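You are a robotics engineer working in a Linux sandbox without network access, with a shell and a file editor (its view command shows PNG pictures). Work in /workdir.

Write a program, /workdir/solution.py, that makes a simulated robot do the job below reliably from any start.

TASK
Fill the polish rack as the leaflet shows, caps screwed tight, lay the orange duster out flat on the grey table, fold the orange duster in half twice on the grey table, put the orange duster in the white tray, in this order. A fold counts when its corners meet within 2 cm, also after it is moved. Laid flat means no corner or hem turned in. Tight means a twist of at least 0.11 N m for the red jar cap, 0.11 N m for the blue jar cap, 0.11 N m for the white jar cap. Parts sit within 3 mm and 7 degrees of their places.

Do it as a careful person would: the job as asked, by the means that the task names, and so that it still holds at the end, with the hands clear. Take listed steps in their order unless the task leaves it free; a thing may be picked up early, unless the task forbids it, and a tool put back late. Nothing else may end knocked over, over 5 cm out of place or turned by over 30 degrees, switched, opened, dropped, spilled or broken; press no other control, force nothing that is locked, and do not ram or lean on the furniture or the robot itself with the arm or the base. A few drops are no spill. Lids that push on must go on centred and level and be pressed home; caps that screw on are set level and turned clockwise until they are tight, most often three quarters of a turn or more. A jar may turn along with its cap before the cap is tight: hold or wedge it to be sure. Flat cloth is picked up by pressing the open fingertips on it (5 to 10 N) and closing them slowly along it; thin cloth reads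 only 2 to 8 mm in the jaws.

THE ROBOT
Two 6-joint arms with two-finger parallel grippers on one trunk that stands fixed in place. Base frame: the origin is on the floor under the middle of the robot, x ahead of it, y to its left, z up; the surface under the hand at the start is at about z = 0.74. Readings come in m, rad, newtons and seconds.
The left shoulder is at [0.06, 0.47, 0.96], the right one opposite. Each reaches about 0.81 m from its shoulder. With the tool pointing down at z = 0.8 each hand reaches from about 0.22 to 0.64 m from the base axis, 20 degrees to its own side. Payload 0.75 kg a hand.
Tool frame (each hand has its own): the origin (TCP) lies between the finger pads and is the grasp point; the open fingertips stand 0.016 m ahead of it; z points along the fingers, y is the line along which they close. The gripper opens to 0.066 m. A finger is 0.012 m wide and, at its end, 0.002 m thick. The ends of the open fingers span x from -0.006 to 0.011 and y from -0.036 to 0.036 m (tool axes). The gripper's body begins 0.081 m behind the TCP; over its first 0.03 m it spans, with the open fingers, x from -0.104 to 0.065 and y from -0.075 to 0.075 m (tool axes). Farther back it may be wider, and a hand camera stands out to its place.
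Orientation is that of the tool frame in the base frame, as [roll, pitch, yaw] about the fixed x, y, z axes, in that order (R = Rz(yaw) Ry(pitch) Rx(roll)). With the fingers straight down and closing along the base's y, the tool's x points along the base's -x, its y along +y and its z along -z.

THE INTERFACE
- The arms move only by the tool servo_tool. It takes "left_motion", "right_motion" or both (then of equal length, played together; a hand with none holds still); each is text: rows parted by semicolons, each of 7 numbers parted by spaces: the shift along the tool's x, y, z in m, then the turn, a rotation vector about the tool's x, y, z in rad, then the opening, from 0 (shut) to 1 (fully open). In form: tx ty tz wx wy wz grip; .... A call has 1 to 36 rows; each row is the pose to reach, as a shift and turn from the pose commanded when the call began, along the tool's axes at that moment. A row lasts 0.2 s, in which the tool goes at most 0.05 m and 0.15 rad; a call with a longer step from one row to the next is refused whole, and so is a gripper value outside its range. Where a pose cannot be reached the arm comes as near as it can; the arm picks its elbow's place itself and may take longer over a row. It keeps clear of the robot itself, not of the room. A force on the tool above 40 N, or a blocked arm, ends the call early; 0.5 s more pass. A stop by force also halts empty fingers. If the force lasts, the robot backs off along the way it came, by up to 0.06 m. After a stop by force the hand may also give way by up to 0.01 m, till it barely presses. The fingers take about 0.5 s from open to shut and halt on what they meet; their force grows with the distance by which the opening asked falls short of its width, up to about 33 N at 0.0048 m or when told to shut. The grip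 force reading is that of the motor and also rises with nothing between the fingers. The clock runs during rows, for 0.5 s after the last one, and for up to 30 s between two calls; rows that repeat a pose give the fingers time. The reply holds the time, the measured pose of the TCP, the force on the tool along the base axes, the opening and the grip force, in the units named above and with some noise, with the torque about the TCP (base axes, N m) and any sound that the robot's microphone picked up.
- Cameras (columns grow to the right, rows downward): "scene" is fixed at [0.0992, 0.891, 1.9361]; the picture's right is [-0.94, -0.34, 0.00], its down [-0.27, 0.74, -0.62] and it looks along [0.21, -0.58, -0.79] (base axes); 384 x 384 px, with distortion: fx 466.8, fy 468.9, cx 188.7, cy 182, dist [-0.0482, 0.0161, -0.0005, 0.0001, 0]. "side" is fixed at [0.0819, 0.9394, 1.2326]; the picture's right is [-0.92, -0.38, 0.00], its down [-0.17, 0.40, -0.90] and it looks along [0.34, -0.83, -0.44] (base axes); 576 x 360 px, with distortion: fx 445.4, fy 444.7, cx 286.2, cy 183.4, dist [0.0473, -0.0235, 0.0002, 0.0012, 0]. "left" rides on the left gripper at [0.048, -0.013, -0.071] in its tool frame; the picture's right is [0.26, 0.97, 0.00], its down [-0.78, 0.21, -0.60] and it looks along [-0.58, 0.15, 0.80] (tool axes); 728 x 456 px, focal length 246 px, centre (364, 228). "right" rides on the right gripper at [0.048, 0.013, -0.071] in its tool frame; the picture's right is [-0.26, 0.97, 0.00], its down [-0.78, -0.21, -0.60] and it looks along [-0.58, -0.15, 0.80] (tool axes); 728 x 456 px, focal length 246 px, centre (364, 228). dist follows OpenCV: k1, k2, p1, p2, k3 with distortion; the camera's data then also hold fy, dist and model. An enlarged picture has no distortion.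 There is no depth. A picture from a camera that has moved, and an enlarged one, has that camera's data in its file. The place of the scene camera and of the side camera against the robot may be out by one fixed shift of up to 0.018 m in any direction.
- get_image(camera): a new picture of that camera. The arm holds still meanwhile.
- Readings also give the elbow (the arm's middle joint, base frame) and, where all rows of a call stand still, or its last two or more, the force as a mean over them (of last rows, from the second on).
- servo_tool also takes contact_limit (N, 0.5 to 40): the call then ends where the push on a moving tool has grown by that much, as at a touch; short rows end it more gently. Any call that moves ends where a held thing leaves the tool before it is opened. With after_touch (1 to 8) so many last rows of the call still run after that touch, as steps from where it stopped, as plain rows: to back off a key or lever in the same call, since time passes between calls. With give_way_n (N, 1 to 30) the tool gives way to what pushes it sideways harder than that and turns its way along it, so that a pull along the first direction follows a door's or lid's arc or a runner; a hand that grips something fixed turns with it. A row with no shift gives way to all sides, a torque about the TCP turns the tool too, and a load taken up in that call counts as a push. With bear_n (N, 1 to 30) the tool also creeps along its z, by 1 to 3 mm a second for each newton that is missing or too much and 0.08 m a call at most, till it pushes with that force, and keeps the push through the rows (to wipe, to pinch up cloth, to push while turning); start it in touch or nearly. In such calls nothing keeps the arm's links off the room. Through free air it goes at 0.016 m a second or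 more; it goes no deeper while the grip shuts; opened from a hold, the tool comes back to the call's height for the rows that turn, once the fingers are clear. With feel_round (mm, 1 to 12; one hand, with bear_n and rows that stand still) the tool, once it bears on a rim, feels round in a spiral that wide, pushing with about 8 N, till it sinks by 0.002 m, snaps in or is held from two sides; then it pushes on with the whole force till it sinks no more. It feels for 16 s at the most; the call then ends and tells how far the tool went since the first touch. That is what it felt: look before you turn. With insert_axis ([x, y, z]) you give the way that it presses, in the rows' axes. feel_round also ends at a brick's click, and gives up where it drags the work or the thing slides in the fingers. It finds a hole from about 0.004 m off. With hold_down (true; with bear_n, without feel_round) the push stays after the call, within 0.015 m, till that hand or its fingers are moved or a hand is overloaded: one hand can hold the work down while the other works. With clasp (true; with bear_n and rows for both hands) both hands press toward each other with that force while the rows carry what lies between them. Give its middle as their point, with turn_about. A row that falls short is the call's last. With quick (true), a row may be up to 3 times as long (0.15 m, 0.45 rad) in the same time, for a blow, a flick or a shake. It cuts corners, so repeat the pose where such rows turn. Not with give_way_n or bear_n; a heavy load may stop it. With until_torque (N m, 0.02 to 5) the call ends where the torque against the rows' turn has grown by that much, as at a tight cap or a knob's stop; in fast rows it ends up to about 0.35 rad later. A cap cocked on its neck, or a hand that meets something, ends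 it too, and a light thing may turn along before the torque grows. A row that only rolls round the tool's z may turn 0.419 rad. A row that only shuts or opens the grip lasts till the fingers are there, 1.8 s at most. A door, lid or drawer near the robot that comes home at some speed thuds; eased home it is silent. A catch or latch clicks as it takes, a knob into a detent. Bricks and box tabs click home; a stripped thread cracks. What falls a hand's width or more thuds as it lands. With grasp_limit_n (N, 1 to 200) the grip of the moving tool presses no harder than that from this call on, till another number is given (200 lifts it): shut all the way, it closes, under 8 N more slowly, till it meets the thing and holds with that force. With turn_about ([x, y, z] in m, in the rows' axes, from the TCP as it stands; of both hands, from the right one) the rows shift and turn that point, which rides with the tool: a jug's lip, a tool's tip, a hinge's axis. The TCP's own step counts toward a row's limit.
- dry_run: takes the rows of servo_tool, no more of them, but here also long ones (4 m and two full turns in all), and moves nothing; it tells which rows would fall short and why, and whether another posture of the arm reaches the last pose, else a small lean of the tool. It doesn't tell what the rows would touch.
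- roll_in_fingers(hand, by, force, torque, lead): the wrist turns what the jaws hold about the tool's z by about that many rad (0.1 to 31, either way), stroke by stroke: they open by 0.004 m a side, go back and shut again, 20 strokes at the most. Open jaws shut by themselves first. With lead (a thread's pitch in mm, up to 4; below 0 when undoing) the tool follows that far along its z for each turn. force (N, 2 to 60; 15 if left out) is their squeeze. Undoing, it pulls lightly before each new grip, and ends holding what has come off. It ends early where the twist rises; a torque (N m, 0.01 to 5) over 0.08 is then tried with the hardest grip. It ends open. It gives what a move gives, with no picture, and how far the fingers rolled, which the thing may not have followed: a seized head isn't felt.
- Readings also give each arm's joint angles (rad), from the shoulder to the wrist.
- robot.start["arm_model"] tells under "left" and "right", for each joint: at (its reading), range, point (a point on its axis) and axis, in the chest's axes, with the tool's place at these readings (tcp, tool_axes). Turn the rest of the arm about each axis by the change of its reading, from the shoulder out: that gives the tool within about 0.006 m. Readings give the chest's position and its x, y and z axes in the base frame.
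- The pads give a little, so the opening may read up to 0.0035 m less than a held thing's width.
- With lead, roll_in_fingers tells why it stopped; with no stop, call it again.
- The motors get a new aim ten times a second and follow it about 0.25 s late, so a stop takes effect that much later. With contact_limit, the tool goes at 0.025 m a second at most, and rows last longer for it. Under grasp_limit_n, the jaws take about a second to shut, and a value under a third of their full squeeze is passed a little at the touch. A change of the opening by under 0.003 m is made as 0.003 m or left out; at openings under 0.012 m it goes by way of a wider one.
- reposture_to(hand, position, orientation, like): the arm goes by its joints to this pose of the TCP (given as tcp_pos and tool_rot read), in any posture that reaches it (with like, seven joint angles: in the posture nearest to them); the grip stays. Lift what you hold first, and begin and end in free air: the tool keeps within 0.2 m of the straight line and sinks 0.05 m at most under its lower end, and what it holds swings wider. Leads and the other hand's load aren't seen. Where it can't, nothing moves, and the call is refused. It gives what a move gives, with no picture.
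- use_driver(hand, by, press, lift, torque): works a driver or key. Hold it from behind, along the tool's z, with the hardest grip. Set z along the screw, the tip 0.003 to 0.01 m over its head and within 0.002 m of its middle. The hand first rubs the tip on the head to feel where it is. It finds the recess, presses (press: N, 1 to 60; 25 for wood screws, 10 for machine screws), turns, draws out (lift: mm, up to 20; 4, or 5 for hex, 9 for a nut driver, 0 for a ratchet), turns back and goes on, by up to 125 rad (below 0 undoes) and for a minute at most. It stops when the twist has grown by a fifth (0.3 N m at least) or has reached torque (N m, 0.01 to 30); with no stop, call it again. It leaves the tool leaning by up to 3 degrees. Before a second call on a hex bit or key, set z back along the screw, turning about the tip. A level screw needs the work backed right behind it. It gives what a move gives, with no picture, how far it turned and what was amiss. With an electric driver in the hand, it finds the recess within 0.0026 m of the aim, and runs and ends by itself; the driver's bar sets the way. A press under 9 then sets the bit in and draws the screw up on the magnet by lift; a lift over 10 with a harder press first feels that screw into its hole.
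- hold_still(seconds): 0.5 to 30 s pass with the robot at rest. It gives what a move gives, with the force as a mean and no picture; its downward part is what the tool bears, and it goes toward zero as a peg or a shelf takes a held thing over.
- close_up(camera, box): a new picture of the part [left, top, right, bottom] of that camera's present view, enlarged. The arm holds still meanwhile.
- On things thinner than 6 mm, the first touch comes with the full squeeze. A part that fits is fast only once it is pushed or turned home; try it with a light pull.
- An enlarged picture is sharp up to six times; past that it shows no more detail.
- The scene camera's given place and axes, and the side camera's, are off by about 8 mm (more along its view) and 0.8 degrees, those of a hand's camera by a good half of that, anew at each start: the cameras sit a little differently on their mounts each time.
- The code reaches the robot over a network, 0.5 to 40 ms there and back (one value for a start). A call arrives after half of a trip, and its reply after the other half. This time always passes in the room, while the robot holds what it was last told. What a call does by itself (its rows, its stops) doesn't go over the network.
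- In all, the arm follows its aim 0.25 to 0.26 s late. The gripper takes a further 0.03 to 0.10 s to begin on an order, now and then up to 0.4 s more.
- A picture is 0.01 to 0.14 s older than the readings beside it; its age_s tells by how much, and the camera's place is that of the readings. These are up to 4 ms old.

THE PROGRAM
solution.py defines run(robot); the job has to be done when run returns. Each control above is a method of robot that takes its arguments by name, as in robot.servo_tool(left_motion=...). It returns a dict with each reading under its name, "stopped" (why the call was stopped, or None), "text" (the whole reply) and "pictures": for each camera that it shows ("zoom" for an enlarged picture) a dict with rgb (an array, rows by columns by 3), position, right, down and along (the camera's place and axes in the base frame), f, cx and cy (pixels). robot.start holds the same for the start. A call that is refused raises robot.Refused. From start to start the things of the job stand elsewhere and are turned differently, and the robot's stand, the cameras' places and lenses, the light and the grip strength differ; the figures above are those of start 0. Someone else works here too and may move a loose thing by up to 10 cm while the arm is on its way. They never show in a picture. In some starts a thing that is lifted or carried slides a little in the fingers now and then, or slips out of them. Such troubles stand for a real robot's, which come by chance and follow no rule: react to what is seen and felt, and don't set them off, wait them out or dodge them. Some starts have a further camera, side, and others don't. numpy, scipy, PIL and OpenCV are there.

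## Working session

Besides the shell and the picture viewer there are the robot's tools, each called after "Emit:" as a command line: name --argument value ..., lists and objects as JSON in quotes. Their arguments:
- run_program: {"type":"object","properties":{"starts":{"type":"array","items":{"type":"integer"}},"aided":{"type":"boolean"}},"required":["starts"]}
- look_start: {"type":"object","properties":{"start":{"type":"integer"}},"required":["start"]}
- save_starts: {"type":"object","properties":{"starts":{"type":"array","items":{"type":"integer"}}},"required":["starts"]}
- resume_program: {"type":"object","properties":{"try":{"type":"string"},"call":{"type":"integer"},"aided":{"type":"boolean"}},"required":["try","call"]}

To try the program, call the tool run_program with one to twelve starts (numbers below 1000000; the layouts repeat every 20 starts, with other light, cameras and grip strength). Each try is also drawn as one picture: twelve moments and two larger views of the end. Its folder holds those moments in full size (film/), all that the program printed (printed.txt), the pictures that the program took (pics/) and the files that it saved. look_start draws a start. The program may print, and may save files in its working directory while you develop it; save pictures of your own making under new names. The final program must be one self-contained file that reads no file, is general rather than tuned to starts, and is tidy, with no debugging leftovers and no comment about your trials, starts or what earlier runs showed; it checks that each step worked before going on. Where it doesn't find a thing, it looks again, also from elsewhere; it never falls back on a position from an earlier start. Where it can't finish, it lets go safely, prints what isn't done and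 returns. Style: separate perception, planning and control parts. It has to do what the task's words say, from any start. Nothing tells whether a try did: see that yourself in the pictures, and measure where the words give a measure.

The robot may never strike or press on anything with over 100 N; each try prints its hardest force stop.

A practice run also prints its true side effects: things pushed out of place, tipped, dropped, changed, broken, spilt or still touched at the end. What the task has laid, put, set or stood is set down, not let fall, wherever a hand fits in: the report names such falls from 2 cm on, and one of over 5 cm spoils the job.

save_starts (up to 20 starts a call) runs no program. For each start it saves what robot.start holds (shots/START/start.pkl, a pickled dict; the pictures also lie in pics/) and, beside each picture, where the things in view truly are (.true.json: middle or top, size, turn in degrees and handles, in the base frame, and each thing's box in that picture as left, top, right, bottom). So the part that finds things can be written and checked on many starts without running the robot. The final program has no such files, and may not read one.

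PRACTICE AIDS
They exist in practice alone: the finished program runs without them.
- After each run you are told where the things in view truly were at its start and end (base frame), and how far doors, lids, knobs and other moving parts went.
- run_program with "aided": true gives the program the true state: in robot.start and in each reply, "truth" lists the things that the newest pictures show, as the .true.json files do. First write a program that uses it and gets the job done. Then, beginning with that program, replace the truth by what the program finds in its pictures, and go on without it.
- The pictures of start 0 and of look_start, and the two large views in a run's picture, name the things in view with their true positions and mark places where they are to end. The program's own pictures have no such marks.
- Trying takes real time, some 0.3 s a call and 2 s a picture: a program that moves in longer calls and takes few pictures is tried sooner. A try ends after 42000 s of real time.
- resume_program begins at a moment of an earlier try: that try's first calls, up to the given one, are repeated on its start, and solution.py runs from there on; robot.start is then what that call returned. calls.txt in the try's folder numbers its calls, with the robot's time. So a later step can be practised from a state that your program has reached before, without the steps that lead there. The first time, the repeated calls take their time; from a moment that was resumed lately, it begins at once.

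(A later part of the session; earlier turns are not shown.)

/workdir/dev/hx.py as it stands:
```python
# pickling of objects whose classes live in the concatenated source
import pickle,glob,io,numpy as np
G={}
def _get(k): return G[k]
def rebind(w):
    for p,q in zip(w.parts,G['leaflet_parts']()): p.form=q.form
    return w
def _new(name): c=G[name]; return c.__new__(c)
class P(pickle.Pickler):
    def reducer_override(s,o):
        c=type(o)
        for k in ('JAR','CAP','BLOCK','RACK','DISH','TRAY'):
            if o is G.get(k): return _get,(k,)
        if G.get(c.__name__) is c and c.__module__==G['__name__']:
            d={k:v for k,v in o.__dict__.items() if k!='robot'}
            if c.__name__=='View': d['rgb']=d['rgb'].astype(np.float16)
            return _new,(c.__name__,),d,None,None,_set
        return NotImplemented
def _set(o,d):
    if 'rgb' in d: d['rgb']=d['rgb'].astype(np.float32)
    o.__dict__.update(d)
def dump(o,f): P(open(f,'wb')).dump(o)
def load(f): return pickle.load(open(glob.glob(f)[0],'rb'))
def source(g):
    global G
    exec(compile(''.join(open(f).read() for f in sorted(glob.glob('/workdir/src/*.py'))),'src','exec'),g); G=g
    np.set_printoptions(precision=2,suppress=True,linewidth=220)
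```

```bash
cd /workdir && cat src/i_ways.py
```

```text
# The pinch for the first fold is askew, which leaves the upper half a little to the left, as the second fold needs it.
RIDGE_WIDTH, RIDGE_SKEW = 0.046, 0.2
# The pinch for the second fold is this far from the far hem.
END_WIDTH, END_INSET = 0.054, 0.05
BIAS, ASIDE = -0.001, 0.002
PINCH_WIDTH = 0.042
SCOOP_TILT = 0.75
# The hands' way when they lay the duster down, as distance to go and height: its lower hem is dragged out first.
DRAW = [(0.275, 0.235), (0.235, 0.215), (0.19, 0.19), (0.15, 0.15), (0.11, 0.11), (0.075, 0.075), (0.04, 0.04), (0.0, 0.016)]
# The same for the duster that hangs from its middle line, with the hands' lean.
DRAW_DOUBLED = [(0.2, 0.146, 0.21), (0.16, 0.124, 0.32), (0.11, 0.096, 0.42), (0.07, 0.071, 0.56), (0.035, 0.043, 0.7), (0.0, 0.016, 0.7)]
# The way of the folded duster's crease over the tray, as distance before the tray's middle and height.
TOW = [(0.14, 0.08), (0.09, 0.085), (0.05, 0.085), (0.015, 0.075), (-0.018, 0.055), (-0.051, 0.024)]


def line_legs(front, starts):
    """Lifts the duster in one hand, then lays it down in a line that runs away from the robot."""
    (arm, start), = starts.items()
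    tip, yaw = tip_of(start), yaw_of(start)

    def over(x, z):
        place = front + [x + 0.01, arm.sense * (0.08 - 0.55 * x), z]
        return place, easy_yaw(arm, yaw, place), UPRIGHT

    return [{arm: [(at_height(tip, TABLE + z), easy_yaw(arm, yaw, tip), UPRIGHT) for z in (0.2, 0.38)] + [over(0.03, 0.38)]},
            {arm: [over(*step) for step in ((0.05, 0.3), (0.1, 0.22), (0.15, 0.14), (0.21, 0.07), (0.26, 0.035))]}]


def hem_legs(front, length, offset, starts):
    """Lifts the duster by a hem and draws the hands `length` apart, then lays it down toward the robot.

    The hands are `offset` to the left of the hem's middle.
    """
    left, right = map(tip_of, starts.values())
    span, middle = left - right, (left + right) / 2
    turn, height = wrap(np.pi / 2 - bearing(span)), 0.29 if abs(offset) < 0.01 else 0.33

    def waypoint(arm, centre, share=1.0, landing=0.0):
        yaw, toward = yaw_of(starts[arm]), arm.sense * heading(bearing(span) + share * turn)
        twist = wrap(np.pi / 2 - yaw - turn, np.pi) + 0.2 * arm.sense
        gap = norm(span) + min(1, 3 * share) * max(0, length - norm(span))
        lean = (0.35 * share + 4 * max(0, 0.21 - gap)) * toward + landing * (0.65 * heading(0.2 * arm.sense) - 0.35 * toward)
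        return centre - gap / 2 * toward, yaw + share * turn + (share + landing) / 2 * twist, lean

    end = front + [0.014, offset, 0]
    run = min(within_reach(arm, waypoint(arm, end + [0.3, 0, height])[0])[0] for arm in starts) - end[0]
    rise = end + [run, 0, height] - middle
    lift = [(middle + rise * [share ** 2, share ** 2, np.sin(share * np.pi / 2)], share) for share in np.arange(1, 8) / 7]
    draw = [(end + [x * run / 0.3, 0, z], 1, min(1, 1.15 - 4 * x)) for x, z in DRAW]
    return [{arm: [waypoint(arm, *step) for step in leg] for arm in starts} for leg in (lift, draw)]


def ridge_legs(end, starts):
    """Lifts the duster by its middle line, then lays both halves down with that line at `end`."""
    left, right = map(tip_of, starts.values())

    def waypoint(arm, x, z, lean):
        yaw = yaw_of(starts[arm])
        return end + [x, -arm.sense * norm(left - right) / 2, z], yaw + wrap(np.pi / 2 - yaw, np.pi), lean * X + 0.3 * arm.sense * Y

    return [{arm: [(at_height(tip_of(start), TABLE + z), yaw_of(start), lean_of(start)) for z in (0.03, 0.11, 0.15)]
             + [waypoint(arm, 0.2, 0.16, 0.21)] for arm, start in starts.items()},
            {arm: [waypoint(arm, *step) for step in DRAW_DOUBLED] for arm in starts}]


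def end_legs(way, back, corner, onward, starts):
    """Lifts the end of the duster that lies along `way` and draws it `back`, then takes it over to the other end's corner."""
    (arm, start), = starts.items()
    tip, yaw, lean = tip_of(start), yaw_of(start), lean_of(start)
    end = at_height(corner + (END_INSET + ASIDE) * np.cross(Z, onward) - 0.048 * onward, TABLE + 0.022)
    turn = wrap(bearing(onward) - bearing(way))

    def waypoint(share):
        rise = 0.1 * (np.sin(np.pi * share) if share < 0.5 else 2 * np.sqrt(share * (1 - share)))
        return (1 - share) * (tip - back) + share * end + rise * Z, yaw + share * turn, (1 - share) * lean - share * 0.6 * onward

    return [{arm: [(tip + step, yaw, lean) for step in (0.04 * Z, 0.065 * Z - 0.4 * back, 0.08 * Z - back + 0.03 * way)]},
            {arm: [waypoint(share) for share in (0.3, 0.45, 0.6, 0.7, 0.8, 0.9, 0.96)]}, {arm: [waypoint(1)]}]


def shove_legs(turn, end, starts):
    """Turns the fingertips where they press, while they begin to slide to a point."""
    (arm, start), = starts.items()
    tip, yaw = at_height(tip_of(start), end[2]), yaw_of(start)
    return [{arm: [(tip + share ** 2 * (end - tip), yaw + turn * min(1, 1.8 * share), UPRIGHT) for share in np.arange(1, 8) / 7]}]


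def tow_legs(tray, trail, starts):
    """Lifts the folded duster's crease and draws it over the tray's left wall, so that the duster never hangs."""
    (arm, start), = starts.items()
    tip, yaw = at_height(tip_of(start), TABLE), yaw_of(start)
    back = square_to(tray, Y)
    lane, turn = at_height(tray[:3, 3] - 0.01 * np.cross(Z, back), TABLE), wrap(bearing(back) - bearing(trail))
    return [{arm: [(tip + 0.04 * Z, yaw, SCOOP_TILT * trail)]
             + [(lane + y * back + z * Z, yaw + turn, SCOOP_TILT * back) for y, z in TOW if y < (tip - lane) @ back]}]


def hem_pinches(arms, spread, boxes):
    """Pairs of places on the crumpled duster that the hands can pinch, the best first.

    Each comes as the hands' options, how far apart to draw them, and how far left of the hem's middle they then are.
    """
    found = []
    for (merit, handles, length), sense in itertools.product(spread.handle_pairs()[:8], (1, -1)):
        span = sense * (handles[0][0] - handles[1][0])
        turn, own = abs(wrap(np.pi / 2 - bearing(span))), dict(zip(arms, handles[::sense]))
        tips = {arm: inner - PINCH_WIDTH / 2 * inward for arm, (inner, inward, _) in own.items()}
        with contextlib.suppress(Setback):
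            if turn < 1.8:
                options = {arm: pinch_stances(arm, *own[arm], PINCH_WIDTH, boxes + fences(arm, tips), (0, 0.15)) for arm in arms}
                cost = sum(min(cost for cost, _ in stances) for stances in options.values())
                offset = 0 if length else sense * max(0, 0.225 - norm(span)) / 2
                found.append((merit * np.exp(-0.2 * cost - 0.08 * turn), options, length, offset))
    return [plan[1:] for plan in sorted(found, key=lambda plan: -plan[0])]
```

```bash
cd /workdir && cat src/l_cloth_job.py src/m_run.py
```

```text
MAT_SIZE = (0.27, 0.29, MAT - TABLE)
CORNER_GAP = 0.02


class DusterWork:
    """Lays the duster out flat between the mat and the dish, folds it twice and puts it in the tray."""

    def __init__(self, bench):
        self.bench, self.body = bench, bench.body
        self.left, self.right = self.arms = bench.body.arms
        self.mat = self.edge = self.front = self.homes = self.trail = None
        self.chance = np.random.default_rng(0)

    def boxes(self):
        placed = [(self.bench.rack, RACK_SIZE), (self.bench.rack @ pose(position=POCKET_X * X), (0.052, 0.25, 0.071)),
                  (self.mat, MAT_SIZE), (self.bench.dish, DISH.size), (self.bench.tray, TRAY.size)]
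        return [box for box in placed if box[0] is not None]

    def zone(self):
        return along_outline(rectangle(self.front[0] + SIDE / 2, self.front[1], 0.32, 0.3, TABLE), 0.05)[0]

    def free_corner(self):
        """Where the table's near edge meets the line of the mat's right edge."""
        for side, aside in itertools.product((None, X, -Y), (0.23, 0.3)):
            start = at_height(self.bench.rack[:3, 3], TABLE) - [0.13, aside - 0.04, 0]
            view = self.bench.view_of(self.left, start + rectangle(-0.06, 0.02, 0.24, 0.2, 0), side)
            runs = [bare_run(view, start, direction) for direction in (-X, Y)]
            if None not in runs and 0.05 < runs[0] < 0.3 and runs[1] < aside - 0.04:
                return start + [-runs[0], runs[1], 0]
        raise Setback("the free part of the table was not found")

    def slide(self, pattern, frame, goal):
        """Takes the dish or the tray by its right wall and slides it to a goal; returns where it then stands."""
        for _ in range(3):
            ahead = heading(wrap(bearing(frame[:3, 0]), 2 * np.pi / pattern.turns))
            turn = wrap(bearing(goal[:3, 0]) - bearing(ahead), 2 * np.pi / pattern.turns)
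            if norm((goal - frame)[:2, 3]) < 0.018 and abs(turn) < 0.09:
                break
            motion = pose(rot(turn * Z), at_height(goal[:3, 3] - rot(turn * Z) @ frame[:3, 3], 0))
            inward = np.cross(Z, ahead)
            inner = at_height(frame[:3, 3] - (pattern.size[1] / 2 - 0.018) * inward - 0.078 * ahead, TABLE + 0.011)
            hold = min(pinch_stances(self.right, inner, inward, 0, 0.032, [], motion=motion), key=lambda option: option[0])[1]
            self.hover({self.right: hold}, 0.06, 0.032)
            self.body.move({self.right: hold}, speed=0.06, rest=1)
            self.body.set_grip([self.right], 0, grasp_limit_n=25)
            self.body.move({self.right: shifted(hold, 0.004 * Z)}, speed=0.03, pressing=True)
            self.body.move({self.right: shifted(motion @ hold, 0.004 * Z)}, speed=0.06, turn_rate=0.25, pressing=True)
            self.body.move({self.right: motion @ hold}, speed=0.03, rest=1, pressing=True)
            self.body.set_grip([self.right], 0.024)
            self.withdraw({self.right: UPRIGHT})
            frame = self.bench.locate(pattern, goal[:3, 3])
        return frame

    def draw_tray_near(self):
        """Slides the tray to just behind the dish, where the right hand reaches well."""
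        near = pose(rot(-0.1 * Z), [apply(self.bench.dish, DISH.box())[:, 0].max() + 0.132, self.bench.dish[1, 3], TABLE])
        self.bench.tray = self.slide(TRAY, self.bench.locate(TRAY, self.bench.tray[:3, 3]), near)

    def make_room(self):
        """Finds the place for the duster, and slides the dish and the tray aside if that is too narrow."""
        self.edge, mat_side = self.free_corner()[:2]
        self.mat = pose(position=[self.edge + 0.21, mat_side + MAT_SIZE[1] / 2, TABLE])
        self.bench.dish = self.bench.locate(DISH, self.bench.dish[:3, 3])
        self.bench.tray = self.bench.locate(TRAY, [self.edge + 0.39, mat_side - 0.52, TABLE])
        self.homes = self.bench.dish, self.bench.tray
        left_side = min(mat_side, 0.23)
        x, y = self.bench.dish[:2, 3]
        if apply(self.bench.dish, DISH.box())[:, 1].max() > left_side - 0.375:
            aside = pose(position=[min(x, self.edge + 0.135), left_side - 0.4 - DISH.size[1] / 2, TABLE])
            self.bench.dish = self.slide(DISH, self.bench.dish, aside)
        if apply(self.bench.tray, TRAY.box())[:, 1].max() > left_side - 0.375:
            self.draw_tray_near()
        y = left_side - 0.2
        farthest = min(arm.shoulder[0] + np.sqrt(0.67 ** 2 - (abs(y - arm.shoulder[1]) - SIDE / 2) ** 2) for arm in self.arms)
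        self.front = np.array([max(self.edge + 0.045, min(0.33, farthest - SIDE)), y, TABLE])

    def put_back(self):
        """Slides the tray and the dish to where they stood."""
        dish, tray = self.homes
        self.bench.tray = self.slide(TRAY, self.bench.locate(TRAY, self.bench.tray[:3, 3]), tray)
        self.bench.dish = self.slide(DISH, self.bench.locate(DISH, self.bench.dish[:3, 3]), dish)
        if max(norm((frame - home)[:2, 3]) for frame, home in zip((self.bench.dish, self.bench.tray), self.homes)) > 0.04:
            raise Setback("the dish or the tray is not back in its place")

    def survey(self, points=None, z=TABLE + THICKNESS):
        """The duster's outline, from views of both hands, until all of it has been seen."""
        points, views = self.zone() if points is None else points, []
        for arm in [self.right, self.left] * 3:
            if norm((np.mean(points, axis=0) - arm.shoulder)[:2]) < 0.78:
                views.append(self.bench.view_of(arm, points))
            spread = Spread(views, z) if views else None
            if spread is None or spread.area < 0.1 * SIDE ** 2:
                points = along_outline(rectangle(self.front[0] + 0.2, 0.25 * arm.sense, 0.4, 0.5, TABLE), 0.06)[0]
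            elif len(views) > 1 and not len(spread.unseen):
                return spread
            else:
                points = np.vstack([spread.unseen[::3], spread.outline[::100 if len(spread.unseen) else 20]])
        if spread.area < 0.1 * SIDE ** 2:
            raise Setback("the duster was not found")
        return spread

    def glide(self, ways, **options):
        """Takes the fingertips through waypoints, and goes on after a slip if the hands still hold the duster."""
        routes = {arm: route for arm, (_, route) in plan_ways({arm: arm.tool for arm in ways}, ways, self.boxes()).items()}
        if any(route is None for route in routes.values()):
            raise Setback("the hands cannot go their way")
        for _ in range(3):
            stopped = self.body.trace(routes, **options)
            if not stopped:
                return
            if "left the tool" not in stopped:
                break
            self.check_hold(ways)
            passed = np.argmin(sum(norm(route - arm.joints) for arm, route in routes.items()))
            routes = {arm: route[passed:] for arm, route in routes.items()}
        raise Setback("a move with the duster was cut short")

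    def carry(self, legs, speed):
        for leg in legs:
            self.check_hold(leg)
            self.glide(leg, speed=speed, rest=2)

    def withdraw(self, aways):
        """Takes the hands up and a little to the side."""
        self.glide({arm: [(tip_of(arm.tool) + step, yaw_of(arm.tool), lean_of(arm.tool))
                          for step in (0.015 * away + 0.02 * Z, 0.025 * away + 0.08 * Z)] for arm, away in aways.items()}, speed=0.12)

    def hover(self, goals, height=0.06, opening=FULL_OPENING):
        others = {arm: parking(arm) for arm in self.arms if arm not in goals}
        self.body.move({arm: shifted(frame, height * Z) for arm, frame in goals.items()} | others, grip=opening / FULL_OPENING)

    def pinch(self, goals, width, depth, thickest, roll=0.0):
        """Presses the open fingertips down and closes them slowly along the cloth, with a roll; returns the hands' poses."""
        self.hover(goals)
        goals = {arm: shifted(frame, (TABLE - apply(frame, [[0, y, FINGERTIP] for y in (-width / 2, width / 2)])[:, 2].min()) * Z)
                 for arm, frame in goals.items()}
        self.body.move({arm: shifted(frame, 0.03 * Z) for arm, frame in goals.items()}, speed=0.1, grip=width / FULL_OPENING)
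        self.body.move({arm: shifted(frame, 0.012 * Z) for arm, frame in goals.items()}, speed=0.08, rest=1)
        for arm, frame in goals.items():
            self.body.line_up(arm, FINGERTIP * Z, tip_of(frame), -Z, 0.0015)
        self.body.move({arm: shifted(frame, -depth * Z) for arm, frame in goals.items()}, speed=0.05, rest=1, pressing=True)
        gaps = [*np.arange(width - 0.008, 0.012, -0.008), 0, 0]
        closing = [[0, 0, 0, 0, 0, roll * min(1, (width - gap) / (width - 0.018)), gap / FULL_OPENING] for gap in gaps]
        if self.body.servo({arm: closing for arm in goals}, grasp_limit_n=FULL_FORCE)["stopped"]:
            self.body.set_grip(list(goals), 0)
        self.check_hold(goals, thickest)
        return {arm: arm.tool for arm in goals}

    def check_hold(self, arms, thickest=0.03):
        for arm in arms:
            if not 0.0012 < arm.opening < thickest:
                raise Setback(f"the {arm.side} hand has no good hold of the duster")

    def let_go(self):
        """Lowers what the hands hold onto the free part of the table, opens them and lifts them clear."""
        holding = [arm for arm in self.arms if arm.grip == 0 and arm.opening > 0.0012 and tip_of(arm.tool)[2] > TABLE + 0.05]
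        places = {arm: self.front + [0.14, -0.1 * arm.sense, 0] for arm in holding}
        with contextlib.suppress(Setback):
            if holding:
                self.glide({arm: [(at_height(place, z), easy_yaw(arm, yaw_of(arm.tool), place), UPRIGHT)
                                  for z in (tip_of(arm.tool)[2], TABLE + 0.045)] for arm, place in places.items()}, speed=0.12)
        self.body.set_grip(self.arms, 0.045)
        for arm in self.arms:
            with contextlib.suppress(Setback):
                if tip_of(arm.tool)[2] < TABLE + 0.08:
                    self.withdraw({arm: -0.5 * arm.sense * Y})

    def open_on_table(self, aways, rise=0.004, opening=0.035):
        """Opens the hands that have laid the duster down, and draws them away."""
        self.body.move({arm: shifted(arm.tool, rise * Z) for arm in aways}, speed=0.02, grip=opening / FULL_OPENING, rest=2)
        self.withdraw(aways)

    def draw_out(self, arm):
        """Lifts the duster by the one hand that holds it, and lays it down in a line."""
        self.carry(line_legs(self.front, {arm: arm.tool}), 0.17)
        self.open_on_table({arm: UPRIGHT})

    def take_from(self, box, attempt):
        """Takes the duster out of the dish or the tray, if it lies there; later attempts reach deeper, nearer its middle."""
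        heap = Spread([self.bench.view_of(self.right, apply(box, DISH.box(0.04)))], TABLE + 0.03)
        if heap.area < 0.05 * SIDE ** 2 or np.abs(apply(inv(box), heap.centre)[:2]).max() > 0.11:
            return False
        outward = heap.outline[np.argmax(norm(heap.outline - heap.centre))] - heap.centre
        local = np.clip(apply(inv(box), heap.centre + 0.4 * 0.6 ** attempt * outward), -0.062, 0.062)
        tip = at_height(apply(box, local), TABLE + max(0.005, 0.011 - 0.003 * attempt))
        options = pinch_stances(self.right, tip, np.cross(outward, Z), 0.8, 0, self.boxes()[:2])
        goals = {self.right: min(options, key=lambda option: option[0])[1]}
        self.hover(goals, 0.09, 0.05)
        self.body.move(goals, speed=0.06, pressing=True)
        self.body.set_grip([self.right], 0, 4, grasp_limit_n=FULL_FORCE)
        self.draw_out(self.right)
        return True

    def shake_open(self, spread, misses):
        """Pinches the top layer with one hand, so that any folds fall open, and draws the duster out from there."""
        indices, likeness = spread.tips()
        tips = spread.at(indices[np.argsort(misses * self.chance.random(len(indices)) - likeness)])
        places = [spread.centre + share * (tip - spread.centre) for share in (self.chance.uniform(0.45, 0.7), 0.3) for tip in tips]
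        pile = min(0.016, THICKNESS * SIDE ** 2 / spread.area)
        for place in filter(spread.covers, [*places, spread.centre]):
            arm = min(self.arms, key=lambda arm: norm(arm.shoulder - place))
            inward = heading(bearing(spread.centre - place) + misses * self.chance.uniform(-1, 1))
            try:
                options = pinch_stances(arm, at_height(place + PINCH_WIDTH / 2 * inward, TABLE), inward, 1.0, PINCH_WIDTH, self.boxes())
            except Setback:
                continue
            self.pinch({arm: min(options, key=lambda option: option[0])[1]}, PINCH_WIDTH, min(0.006, 0.01 + 0.002 * misses - pile), 0.04)
            return self.draw_out(arm)
        raise Setback("the duster lies out of reach")

    def lay_by_hem(self, spread, misses):
        """Lifts the duster by a hem in both hands, lets it hang out, and draws it onto the table; tells whether it could."""
        for options, length, offset in hem_pinches(self.arms, spread, self.boxes())[misses:misses + 4]:
            legs_from = functools.partial(hem_legs, self.front, length, offset)
            try:
                goals = choose_hold(options, legs_from, self.boxes())
            except Setback:
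                continue
            self.carry(legs_from(self.pinch(goals, PINCH_WIDTH, 0.005, 0.014)), 0.13)
            self.open_on_table({arm: -heading(0.2 * arm.sense) for arm in goals})
            return True
        return False

    def crease_place(self):
        """Where the crease of the first fold is laid."""
        return np.array([max(0.345, self.edge + 0.045), self.front[1] + 0.028, TABLE])

    def ridge_hold(self, spread):
        """The poses that pinch up the duster's middle line; None unless it lies flat on the bare table, within reach."""
        if not spread.is_flat() or clearance(spread.outline, self.boxes()) < 0.004 or spread.outline[:, 0].min() < self.edge:
            return None
        far_left, far_right, near_left, near_right = corners = spread.corners()
        leftward = unit(far_left + near_left - far_right - near_right)
        away = np.cross(leftward, Z)
        tips = {arm: at_height(corners.mean(axis=0) + BIAS * away - 0.105 * arm.sense * leftward, TABLE) for arm in self.arms}
        closing = rot(-RIDGE_SKEW * Z) @ away
        try:
            options = {arm: pinch_stances(arm, tip + RIDGE_WIDTH / 2 * closing, closing, 0, RIDGE_WIDTH, self.boxes() + fences(arm, tips))
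                       for arm, tip in tips.items()}
            return choose_hold(options, functools.partial(ridge_legs, self.crease_place()), self.boxes())
        except Setback:
            return None

    def spread_out(self, folded):
        """Takes the duster from where it is and lays it out again and again; returns the hold for folding it, once it is flat."""
        boxes, misses, stalls, area = [self.bench.dish], 0, 0, 0.0
        for _ in range(60):
            try:
                if boxes and self.take_from(boxes[0], misses):
                    misses = 0
                boxes = []
                spread = self.survey()
                hold = self.ridge_hold(spread)
                if hold:
                    return hold
                stalls, area = (stalls + 1) * (abs(spread.area - area) < 0.04 * SIDE ** 2), spread.area
                boxes = [box for box in (self.bench.dish, self.bench.tray) if np.abs(apply(inv(box), spread.centre)[:2]).max() < 0.1]
                if boxes:
                    continue
                stuck = (folded and area < 0.7 * SIDE ** 2) or stalls >= (2 if area < 0.95 * SIDE ** 2 else 5)
                if stuck or not self.lay_by_hem(spread, misses):
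                    self.shake_open(spread, misses)
                    folded, stalls = False, 0
                misses = 0
            except Setback as setback:
                print(f"Trying again, as {setback}.")
                misses += 1
                self.let_go()
        raise Setback("the duster would not lie flat")

    def fold_once(self, hold):
        """Pinches up the middle line with both hands, so that the halves hang side by side, and lays them down."""
        crease = self.crease_place()
        self.carry(ridge_legs(crease, self.pinch(hold, RIDGE_WIDTH, 0.005, 0.012, -RIDGE_SKEW)), 0.1)
        self.open_on_table({arm: -X for arm in hold})
        strip = self.survey(along_outline(rectangle(crease[0] + SIDE / 4, crease[1], 0.18, 0.3, TABLE), 0.05)[0], TABLE + 2 * THICKNESS)
        if not strip.is_rectangle(0.131, SIDE, 0.016):
            raise Setback("the first fold is not true")
        return strip

    def far_left_corner(self, expected):
        """The far left corner of the folded duster and the way its far hem runs, as the left hand sees them."""
        around = expected + rectangle(-0.06, -0.02, 0.2, 0.14, 0)
        for side in (Y, None):
            self.body.move({self.left: vantage(self.left, around, side)}, grip=1, rest=1)
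            end = Spread([self.body.look(self.left)], TABLE + 0.007).left_end(expected)
            if end is not None:
                self.body.move({self.left: parking(self.left)})
                return end
        raise Setback("the left end of the duster is not where it was")

    def fold_twice(self, strip):
        """Pinches the right end, draws the duster toward that arm's side, and takes this end over to the other one."""
        arm, (far_left, far_right, near_left, near_right) = self.right, strip.corners()
        way = unit(far_left + near_left - far_right - near_right)
        hem = strip.edge(far_right + END_INSET * np.cross(Z, way), way)
        room = strip.centre[1] - apply(self.bench.dish, DISH.box())[:, 1].max()
        back = np.clip(room - 0.065, 0, 0.16) * way
        legs_from = functools.partial(end_legs, way, back, far_left - back, way)
        options = {arm: pinch_stances(arm, at_height(hem + 0.044 * way, TABLE), way, 0, END_WIDTH, self.boxes(), (0.12, 0.3, 0.2))}
        starts = self.pinch(choose_hold(options, legs_from, self.boxes()), END_WIDTH, 0.005, 0.013)
        self.carry(legs_from(starts)[:1], 0.1)
        corner, onward = self.far_left_corner(far_left - back)
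        self.carry(end_legs(way, back, corner, onward, starts)[1:], 0.1)
        self.open_on_table({arm: onward})
        self.trail = np.cross(onward, Z)
        return self.survey_stack(corner - SIDE / 4 * (onward + self.trail))

    def shove(self, start, turn, end, width=0.05):
        """Presses the open fingertips lightly on the folded duster, turns it and slides it to a place."""
        arm, legs_from = self.right, functools.partial(shove_legs, turn, end)
        options = {arm: pinch_stances(arm, start, heading(arm.bearing_to(end) - turn + np.pi / 2), 0, 0, self.boxes()[:3])}
        goals = choose_hold(options, legs_from, self.boxes())
        self.hover(goals, 0.05, width)
        self.body.move({arm: shifted(goals[arm], 0.013 * Z)}, speed=0.08, rest=1)
        self.body.move(goals, speed=0.03, rest=1, pressing=True)
        self.glide(legs_from(goals)[0], speed=0.08, rest=1, pressing=True)
        self.withdraw({arm: UPRIGHT})

    def scoop(self, frame, crease):
        """Slides the lower fingertip along the table under a crease, while the upper one comes down on top."""
        arm, width, across = self.right, 0.056, frame[:3, 1] * np.sign(frame[2, 1])
        frame = shifted(frame, crease - 0.008 * self.trail + width / 2 * across - tip_of(frame))
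        self.hover({arm: frame}, 0.05, width)
        self.body.move({arm: shifted(frame, 0.012 * Z)}, speed=0.08, rest=1)
        self.body.line_up(arm, FINGERTIP * Z, tip_of(frame), -Z, 0.0015)
        self.body.move({arm: shifted(frame, -0.003 * Z)}, speed=0.04, rest=1, pressing=True)
        sliding = [(0.033 * share * self.trail - share * (width - 0.02) / 2 * across, width - share * (width - 0.02))
                   for share in np.minimum(np.arange(1, 9) / 7, 1)]
        for steps in (sliding, [(0.0055 * across, 0)] * 3):
            rows = [[*(shift @ frame[:3, :3]), 0, 0, 0, gap / FULL_OPENING] for shift, gap in steps]
            self.body.servo({arm: rows}, grasp_limit_n=FULL_FORCE)

    def tow(self, stack):
        """Scoops the duster up by the crease of its first fold, and draws it into the tray."""
        arm, legs_from = self.right, functools.partial(tow_legs, self.bench.tray, self.trail)
        crease = at_height(stack.edge(stack.centre - SIDE / 4 * self.trail, self.trail), TABLE)
        options = pinch_stances(arm, crease + 0.013 * self.trail + 0.019 * Z, self.trail, 0, 0, self.boxes(), (SCOOP_TILT, 0.65, 0.55))
        self.scoop(choose_hold({arm: options}, legs_from, self.boxes())[arm], crease)
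        self.carry(legs_from({arm: arm.tool}), 0.06)
        self.trail = square_to(self.bench.tray, Y)
        self.open_on_table({arm: -self.trail}, 0.01, 0.04)

    def side_view(self, target, azimuth, lowest):
        """An enlarged picture of a point from low down at one side."""
        for swing, arm in itertools.product((0, 0.2, -0.2), sorted(self.arms, key=lambda arm: norm(target + 0.2 * heading(azimuth) - arm.shoulder))):
            frame = low_vantage(arm, target, azimuth + swing, self.boxes(), lowest)
            if frame is not None:
                self.hover({arm: frame})
                self.body.move({arm: frame}, rest=2)
                view = self.body.look(arm, target + rectangle(0, 0, 0.06, 0.06, 0.008), 0.005)
                self.body.move({arm: shifted(frame, 0.06 * Z)})
                return view
        raise Setback("the duster's corners cannot be seen from the side")

    def corner_gap(self, stack, lowest):
        """How far apart the four corners of the folded duster lie, seen from two sides; infinite if they do not show."""
        outward = self.trail + np.cross(Z, self.trail)
        corner = stack.outline[np.argmax(stack.outline @ outward)] - 0.004 * outward - 0.002 * Z
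        return layer_gap([self.side_view(corner, bearing(self.trail) + turn, lowest) for turn in (0.35, 1.92)], corner, outward)

    def survey_stack(self, place, z=TABLE):
        stack = self.survey(along_outline(rectangle(*place[:2], 0.2, 0.2, z), 0.04)[0], z + 3 * THICKNESS)
        self.trail = stack.axis(self.trail)
        if not stack.is_rectangle(0.13, 0.13, 0.022):
            raise Setback("the folded duster is not square")
        return stack

    def bring_beside_tray(self, stack):
        """Slides the folded duster to the left of the tray, with the crease of its first fold toward the tray."""
        self.draw_tray_near()
        place = self.bench.tray[:3, 3] + [-0.04, 0.265, 0]
        place[0] = min(place[0], self.right.shoulder[0] + np.sqrt(0.66 ** 2 - (place[1] - self.right.shoulder[1]) ** 2))
        for _ in range(4):
            turn, off = wrap(np.pi / 2 - 0.1 - bearing(self.trail)), norm((stack.centre - place)[:2])
            if abs(turn) < 0.2 and off < 0.02:
                break
            self.shove(at_height(stack.centre, TABLE + 0.011), turn, at_height(place, TABLE + 0.011))
            trail, self.trail = self.trail, rot(turn * Z) @ self.trail
            stack = self.survey_stack(place)
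            if off > 0.1 and norm((stack.centre - place)[:2]) > 0.8 * off:
                self.trail = stack.axis(trail)
        return stack

    def put_away(self, stack):
        self.tow(stack)
        self.bench.tray = self.bench.locate(TRAY, self.bench.tray[:3, 3])
        stack = self.survey_stack(self.bench.tray[:3, 3], TABLE + 0.004)
        if np.abs(apply(inv(self.bench.tray), stack.outline)[:, :2]).max() > TRAY.size[0] / 2 - 0.003:
            raise Setback("the duster is not within the tray's walls")
        return stack

    def fold_and_put_away(self):
        """Does the three steps in their order, and begins anew with laying out whenever one of them goes wrong.

        The corners are to meet with a millimetre to spare, less after many attempts. The last attempts put away any fold.
        """
        for attempt in range(24):
            allowed = min(CORNER_GAP - 0.001 + 0.00006 * attempt, CORNER_GAP) if attempt < 21 else np.inf
            hold = self.spread_out(attempt > 0)
            try:
                stack = self.bring_beside_tray(self.fold_twice(self.fold_once(hold)))
                on_table = self.corner_gap(stack, 0.35)
                if on_table > allowed + 0.0003:
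                    raise Setback("its corners do not meet")
                in_tray = self.corner_gap(self.put_away(stack), 0.45)
                if in_tray > allowed:
                    raise Setback("its corners came apart on the way into the tray")
                return max(on_table - 0.0003, in_tray) <= CORNER_GAP
            except Setback as setback:
                print(f"Laying the duster out again, as {setback}.")
                self.let_go()
        return False

    def finish(self):
        self.make_room()
        try:
            if not self.fold_and_put_away():
                raise Setback("the duster would not stay folded with its corners together")
        finally:
            self.let_go()
            self.put_back()



def run(robot):
    bench = Bench(Body(robot))
    rack_work, duster_done = None, False
    try:
        bench.prepare_left()
        bench.prepare_right()
        rack_work = RackWork(bench)
        rack_work.fill()
        DusterWork(bench).finish()
        duster_done = True
    except Setback as setback:
        print(f"Stopping, as {setback}.")
    bench.clear_hands()
    seated = [part.name for part in rack_work.seated] if rack_work else []
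    undone = [f"the {part.name} is not in the rack" for part in leaflet_parts() if part.name not in seated]
    undone += [] if duster_done else ["the duster is not folded and put away"]
    print("Not done: " + "; ".join(undone) + "." if undone else "The rack is filled and the folded duster is in the tray.")
```

```bash
cd /workdir && cat dev/t65.py; cat dev/t70.py; ls runs | tail -30
```

```text
"""corner gate against the truth: t65.py RUNGLOB [condition for pictures]"""
import sys,glob,pickle,os; sys.path.insert(0,'/workdir/dev')
import hx; hx.source(globals())
np.set_printoptions(precision=1,suppress=True,linewidth=200)
CF='/tmp/ends.pkl'; CACHE=pickle.load(open(CF,'rb')) if os.path.exists(CF) and 'new' not in sys.argv else {}
_he=hem_ends
def hem_ends(v,c,o):
    k=tuple(v.eye.round(6))
    if k not in CACHE: CACHE[k]=_he(v,c,o)
    return CACHE[k]
def width(P): return 1000*norm((P[:,None]-P)[...,:2]).max(initial=0)
def both(V,c,t):
    vs=[V[20],V[110]]; o=t+np.cross(Z,t); S=[hem_ends(v,c,o) for v in vs]; return layer_corners(vs,S),max(width(r[l>.6]) for r,l in S)
def items(pat):
    for f in sorted(glob.glob('/workdir/runs/%s/v/*.ins'%pat)):
        V,C,c,t,stage=hx.load(f); V=dict(V)
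        if C is not None and 20 in V and 110 in V: yield f[14:17]+'.'+f[23:26]+':'+f[-9:-5],V,C,c,t,stage
def pic(v,c,t,P,txt):
    o=t+np.cross(Z,t); ac=unit(np.cross(Z,v.eye-c)); ac*=np.sign(ac@o); axes=.00025*np.array([ac,-Z]); org=c-[160,160]@axes; pts=org+np.mgrid[:280,:280].T@axes
    im=np.ascontiguousarray((255*np.clip(v.colours(pts)/v.white()*.7,0,1)**.7).astype(np.uint8)[...,::-1]); n=np.cross(ac,Z)
    def px(Q): r=Q-v.eye; Q=v.eye+r*((c-v.eye)@n/(r@n)); return tuple((axes@(Q-org)/.00025**2).astype(int))
    for r,p in zip(*hem_ends(v,c,o)):
        if p>.1: q=px(v.eye+r); cv2.circle(im,q,6,(0,255,0)); cv2.putText(im,'%d'%(p*100),(q[0]+8,q[1]+4),0,.35,(0,0,0))
    for Q in P: cv2.circle(im,px(Q),2,(255,0,0),-1)
    cv2.putText(im,txt,(3,12),0,.4,(255,255,255)); return im
if __name__=='__main__':
    rows=[]; ims=[]
    for name,V,C,c,t,stage in items(sys.argv[1]):
        P,w=both(V,c,t); n=len(P); true=width(C); est=max(width(P),w); rows.append((stage,n,true,est,name))
        if len(sys.argv)>2 and sys.argv[2]!='new' and eval(sys.argv[2]): ims+=[pic(V[20],c,t,P,'%s %.0f/%.0f n%d'%(name,true,est,n)),pic(V[110],c,t,P,stage)]
    pickle.dump(CACHE,open(CF,'wb'))
    for st in('shove','tow'):
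        for n in range(5):
            r=[x for x in rows if x[0]==st and x[1]==n]
            if r: print(st,n,len(r),' '.join('%.0f:%+.1f%s'%(x[2],x[3]-x[2],'(%s)'%x[4] if abs(x[3]-x[2])>2 and min(x[2:4])<21 else '') for x in sorted(r,key=lambda x:x[2]) if min(x[2:4])<23))
    if ims:
        print(len(ims)//2); ims=ims[-18:]
        while len(ims)%6: ims.append(ims[0]*0)
        cv2.imwrite('/workdir/view/m.png',np.vstack([np.hstack(ims[i:i+6]) for i in range(0,len(ims),6)]))
import sys; sys.path.insert(0,'/workdir/dev'); from t52 import *
R=[r for r in rows(sys.argv[1]) if 'f2' in r]
for r in R:
    bad=[k for k in('shove','tow') if 'gap_'+k in r and abs(r['gap_'+k]-1000*offs(r[k])[2])>2.5]
    if bad or offs(r['shove'])[2]>.025:
        s='%s %d %s L%s R%s %s'%(r['start'],r['shove']['n'],r['par'],I(r['L']),I(r['R']),r['pinch_f2'])
        for k in('f2','shove','tow'):
            if k in r: o=offs(r[k]); s+=' |%s /%s z%s M%s g%.0f'%(I(o[0]),I(o[1]),I(o[3]),I(o[2]),r.get('gap_'+k,0))
        print(s.replace('  ',' '))
import itertools
for a,b in itertools.product((.15,.25),(2,5)):
    S=[r for r in R if r['par']==[a,b]]; m=lambda k:np.array([1000*offs(r[k])[2] if k in r else 30 for r in S]); T=[r for r in S if 'tow' in r]
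    print(a,b,len(S),'L',I(np.median([r['L'] for r in S],0)),'R',I(np.median([r['R'] for r in S],0)),'f2',np.percentile(m('f2'),[25,50,75]).round(),'table',np.percentile(m('shove'),[25,50,75]).round(),'tray',np.percentile(m('tow'),[25,50,75]).round(),'pass',np.mean((m('shove')<19.3)&(m('tow')<19)).round(2),'tray offs',I(np.median([offs(r['tow'])[0] for r in T],0)),'/',I(np.median([offs(r['tow'])[1] for r in T],0)))
111_start559
112_start0
113_start432
114_start560
114_start561
114_start562
114_start563
114_start564
114_start566
114_start567
114_start572
114_start574
114_start575
114_start577
114_start579
115_start432
116_start600
116_start603
116_start604
116_start606
116_start608
116_start609
116_start611
116_start613
116_start614
116_start617
116_start618
116_start619
117_start608
118_start608
```

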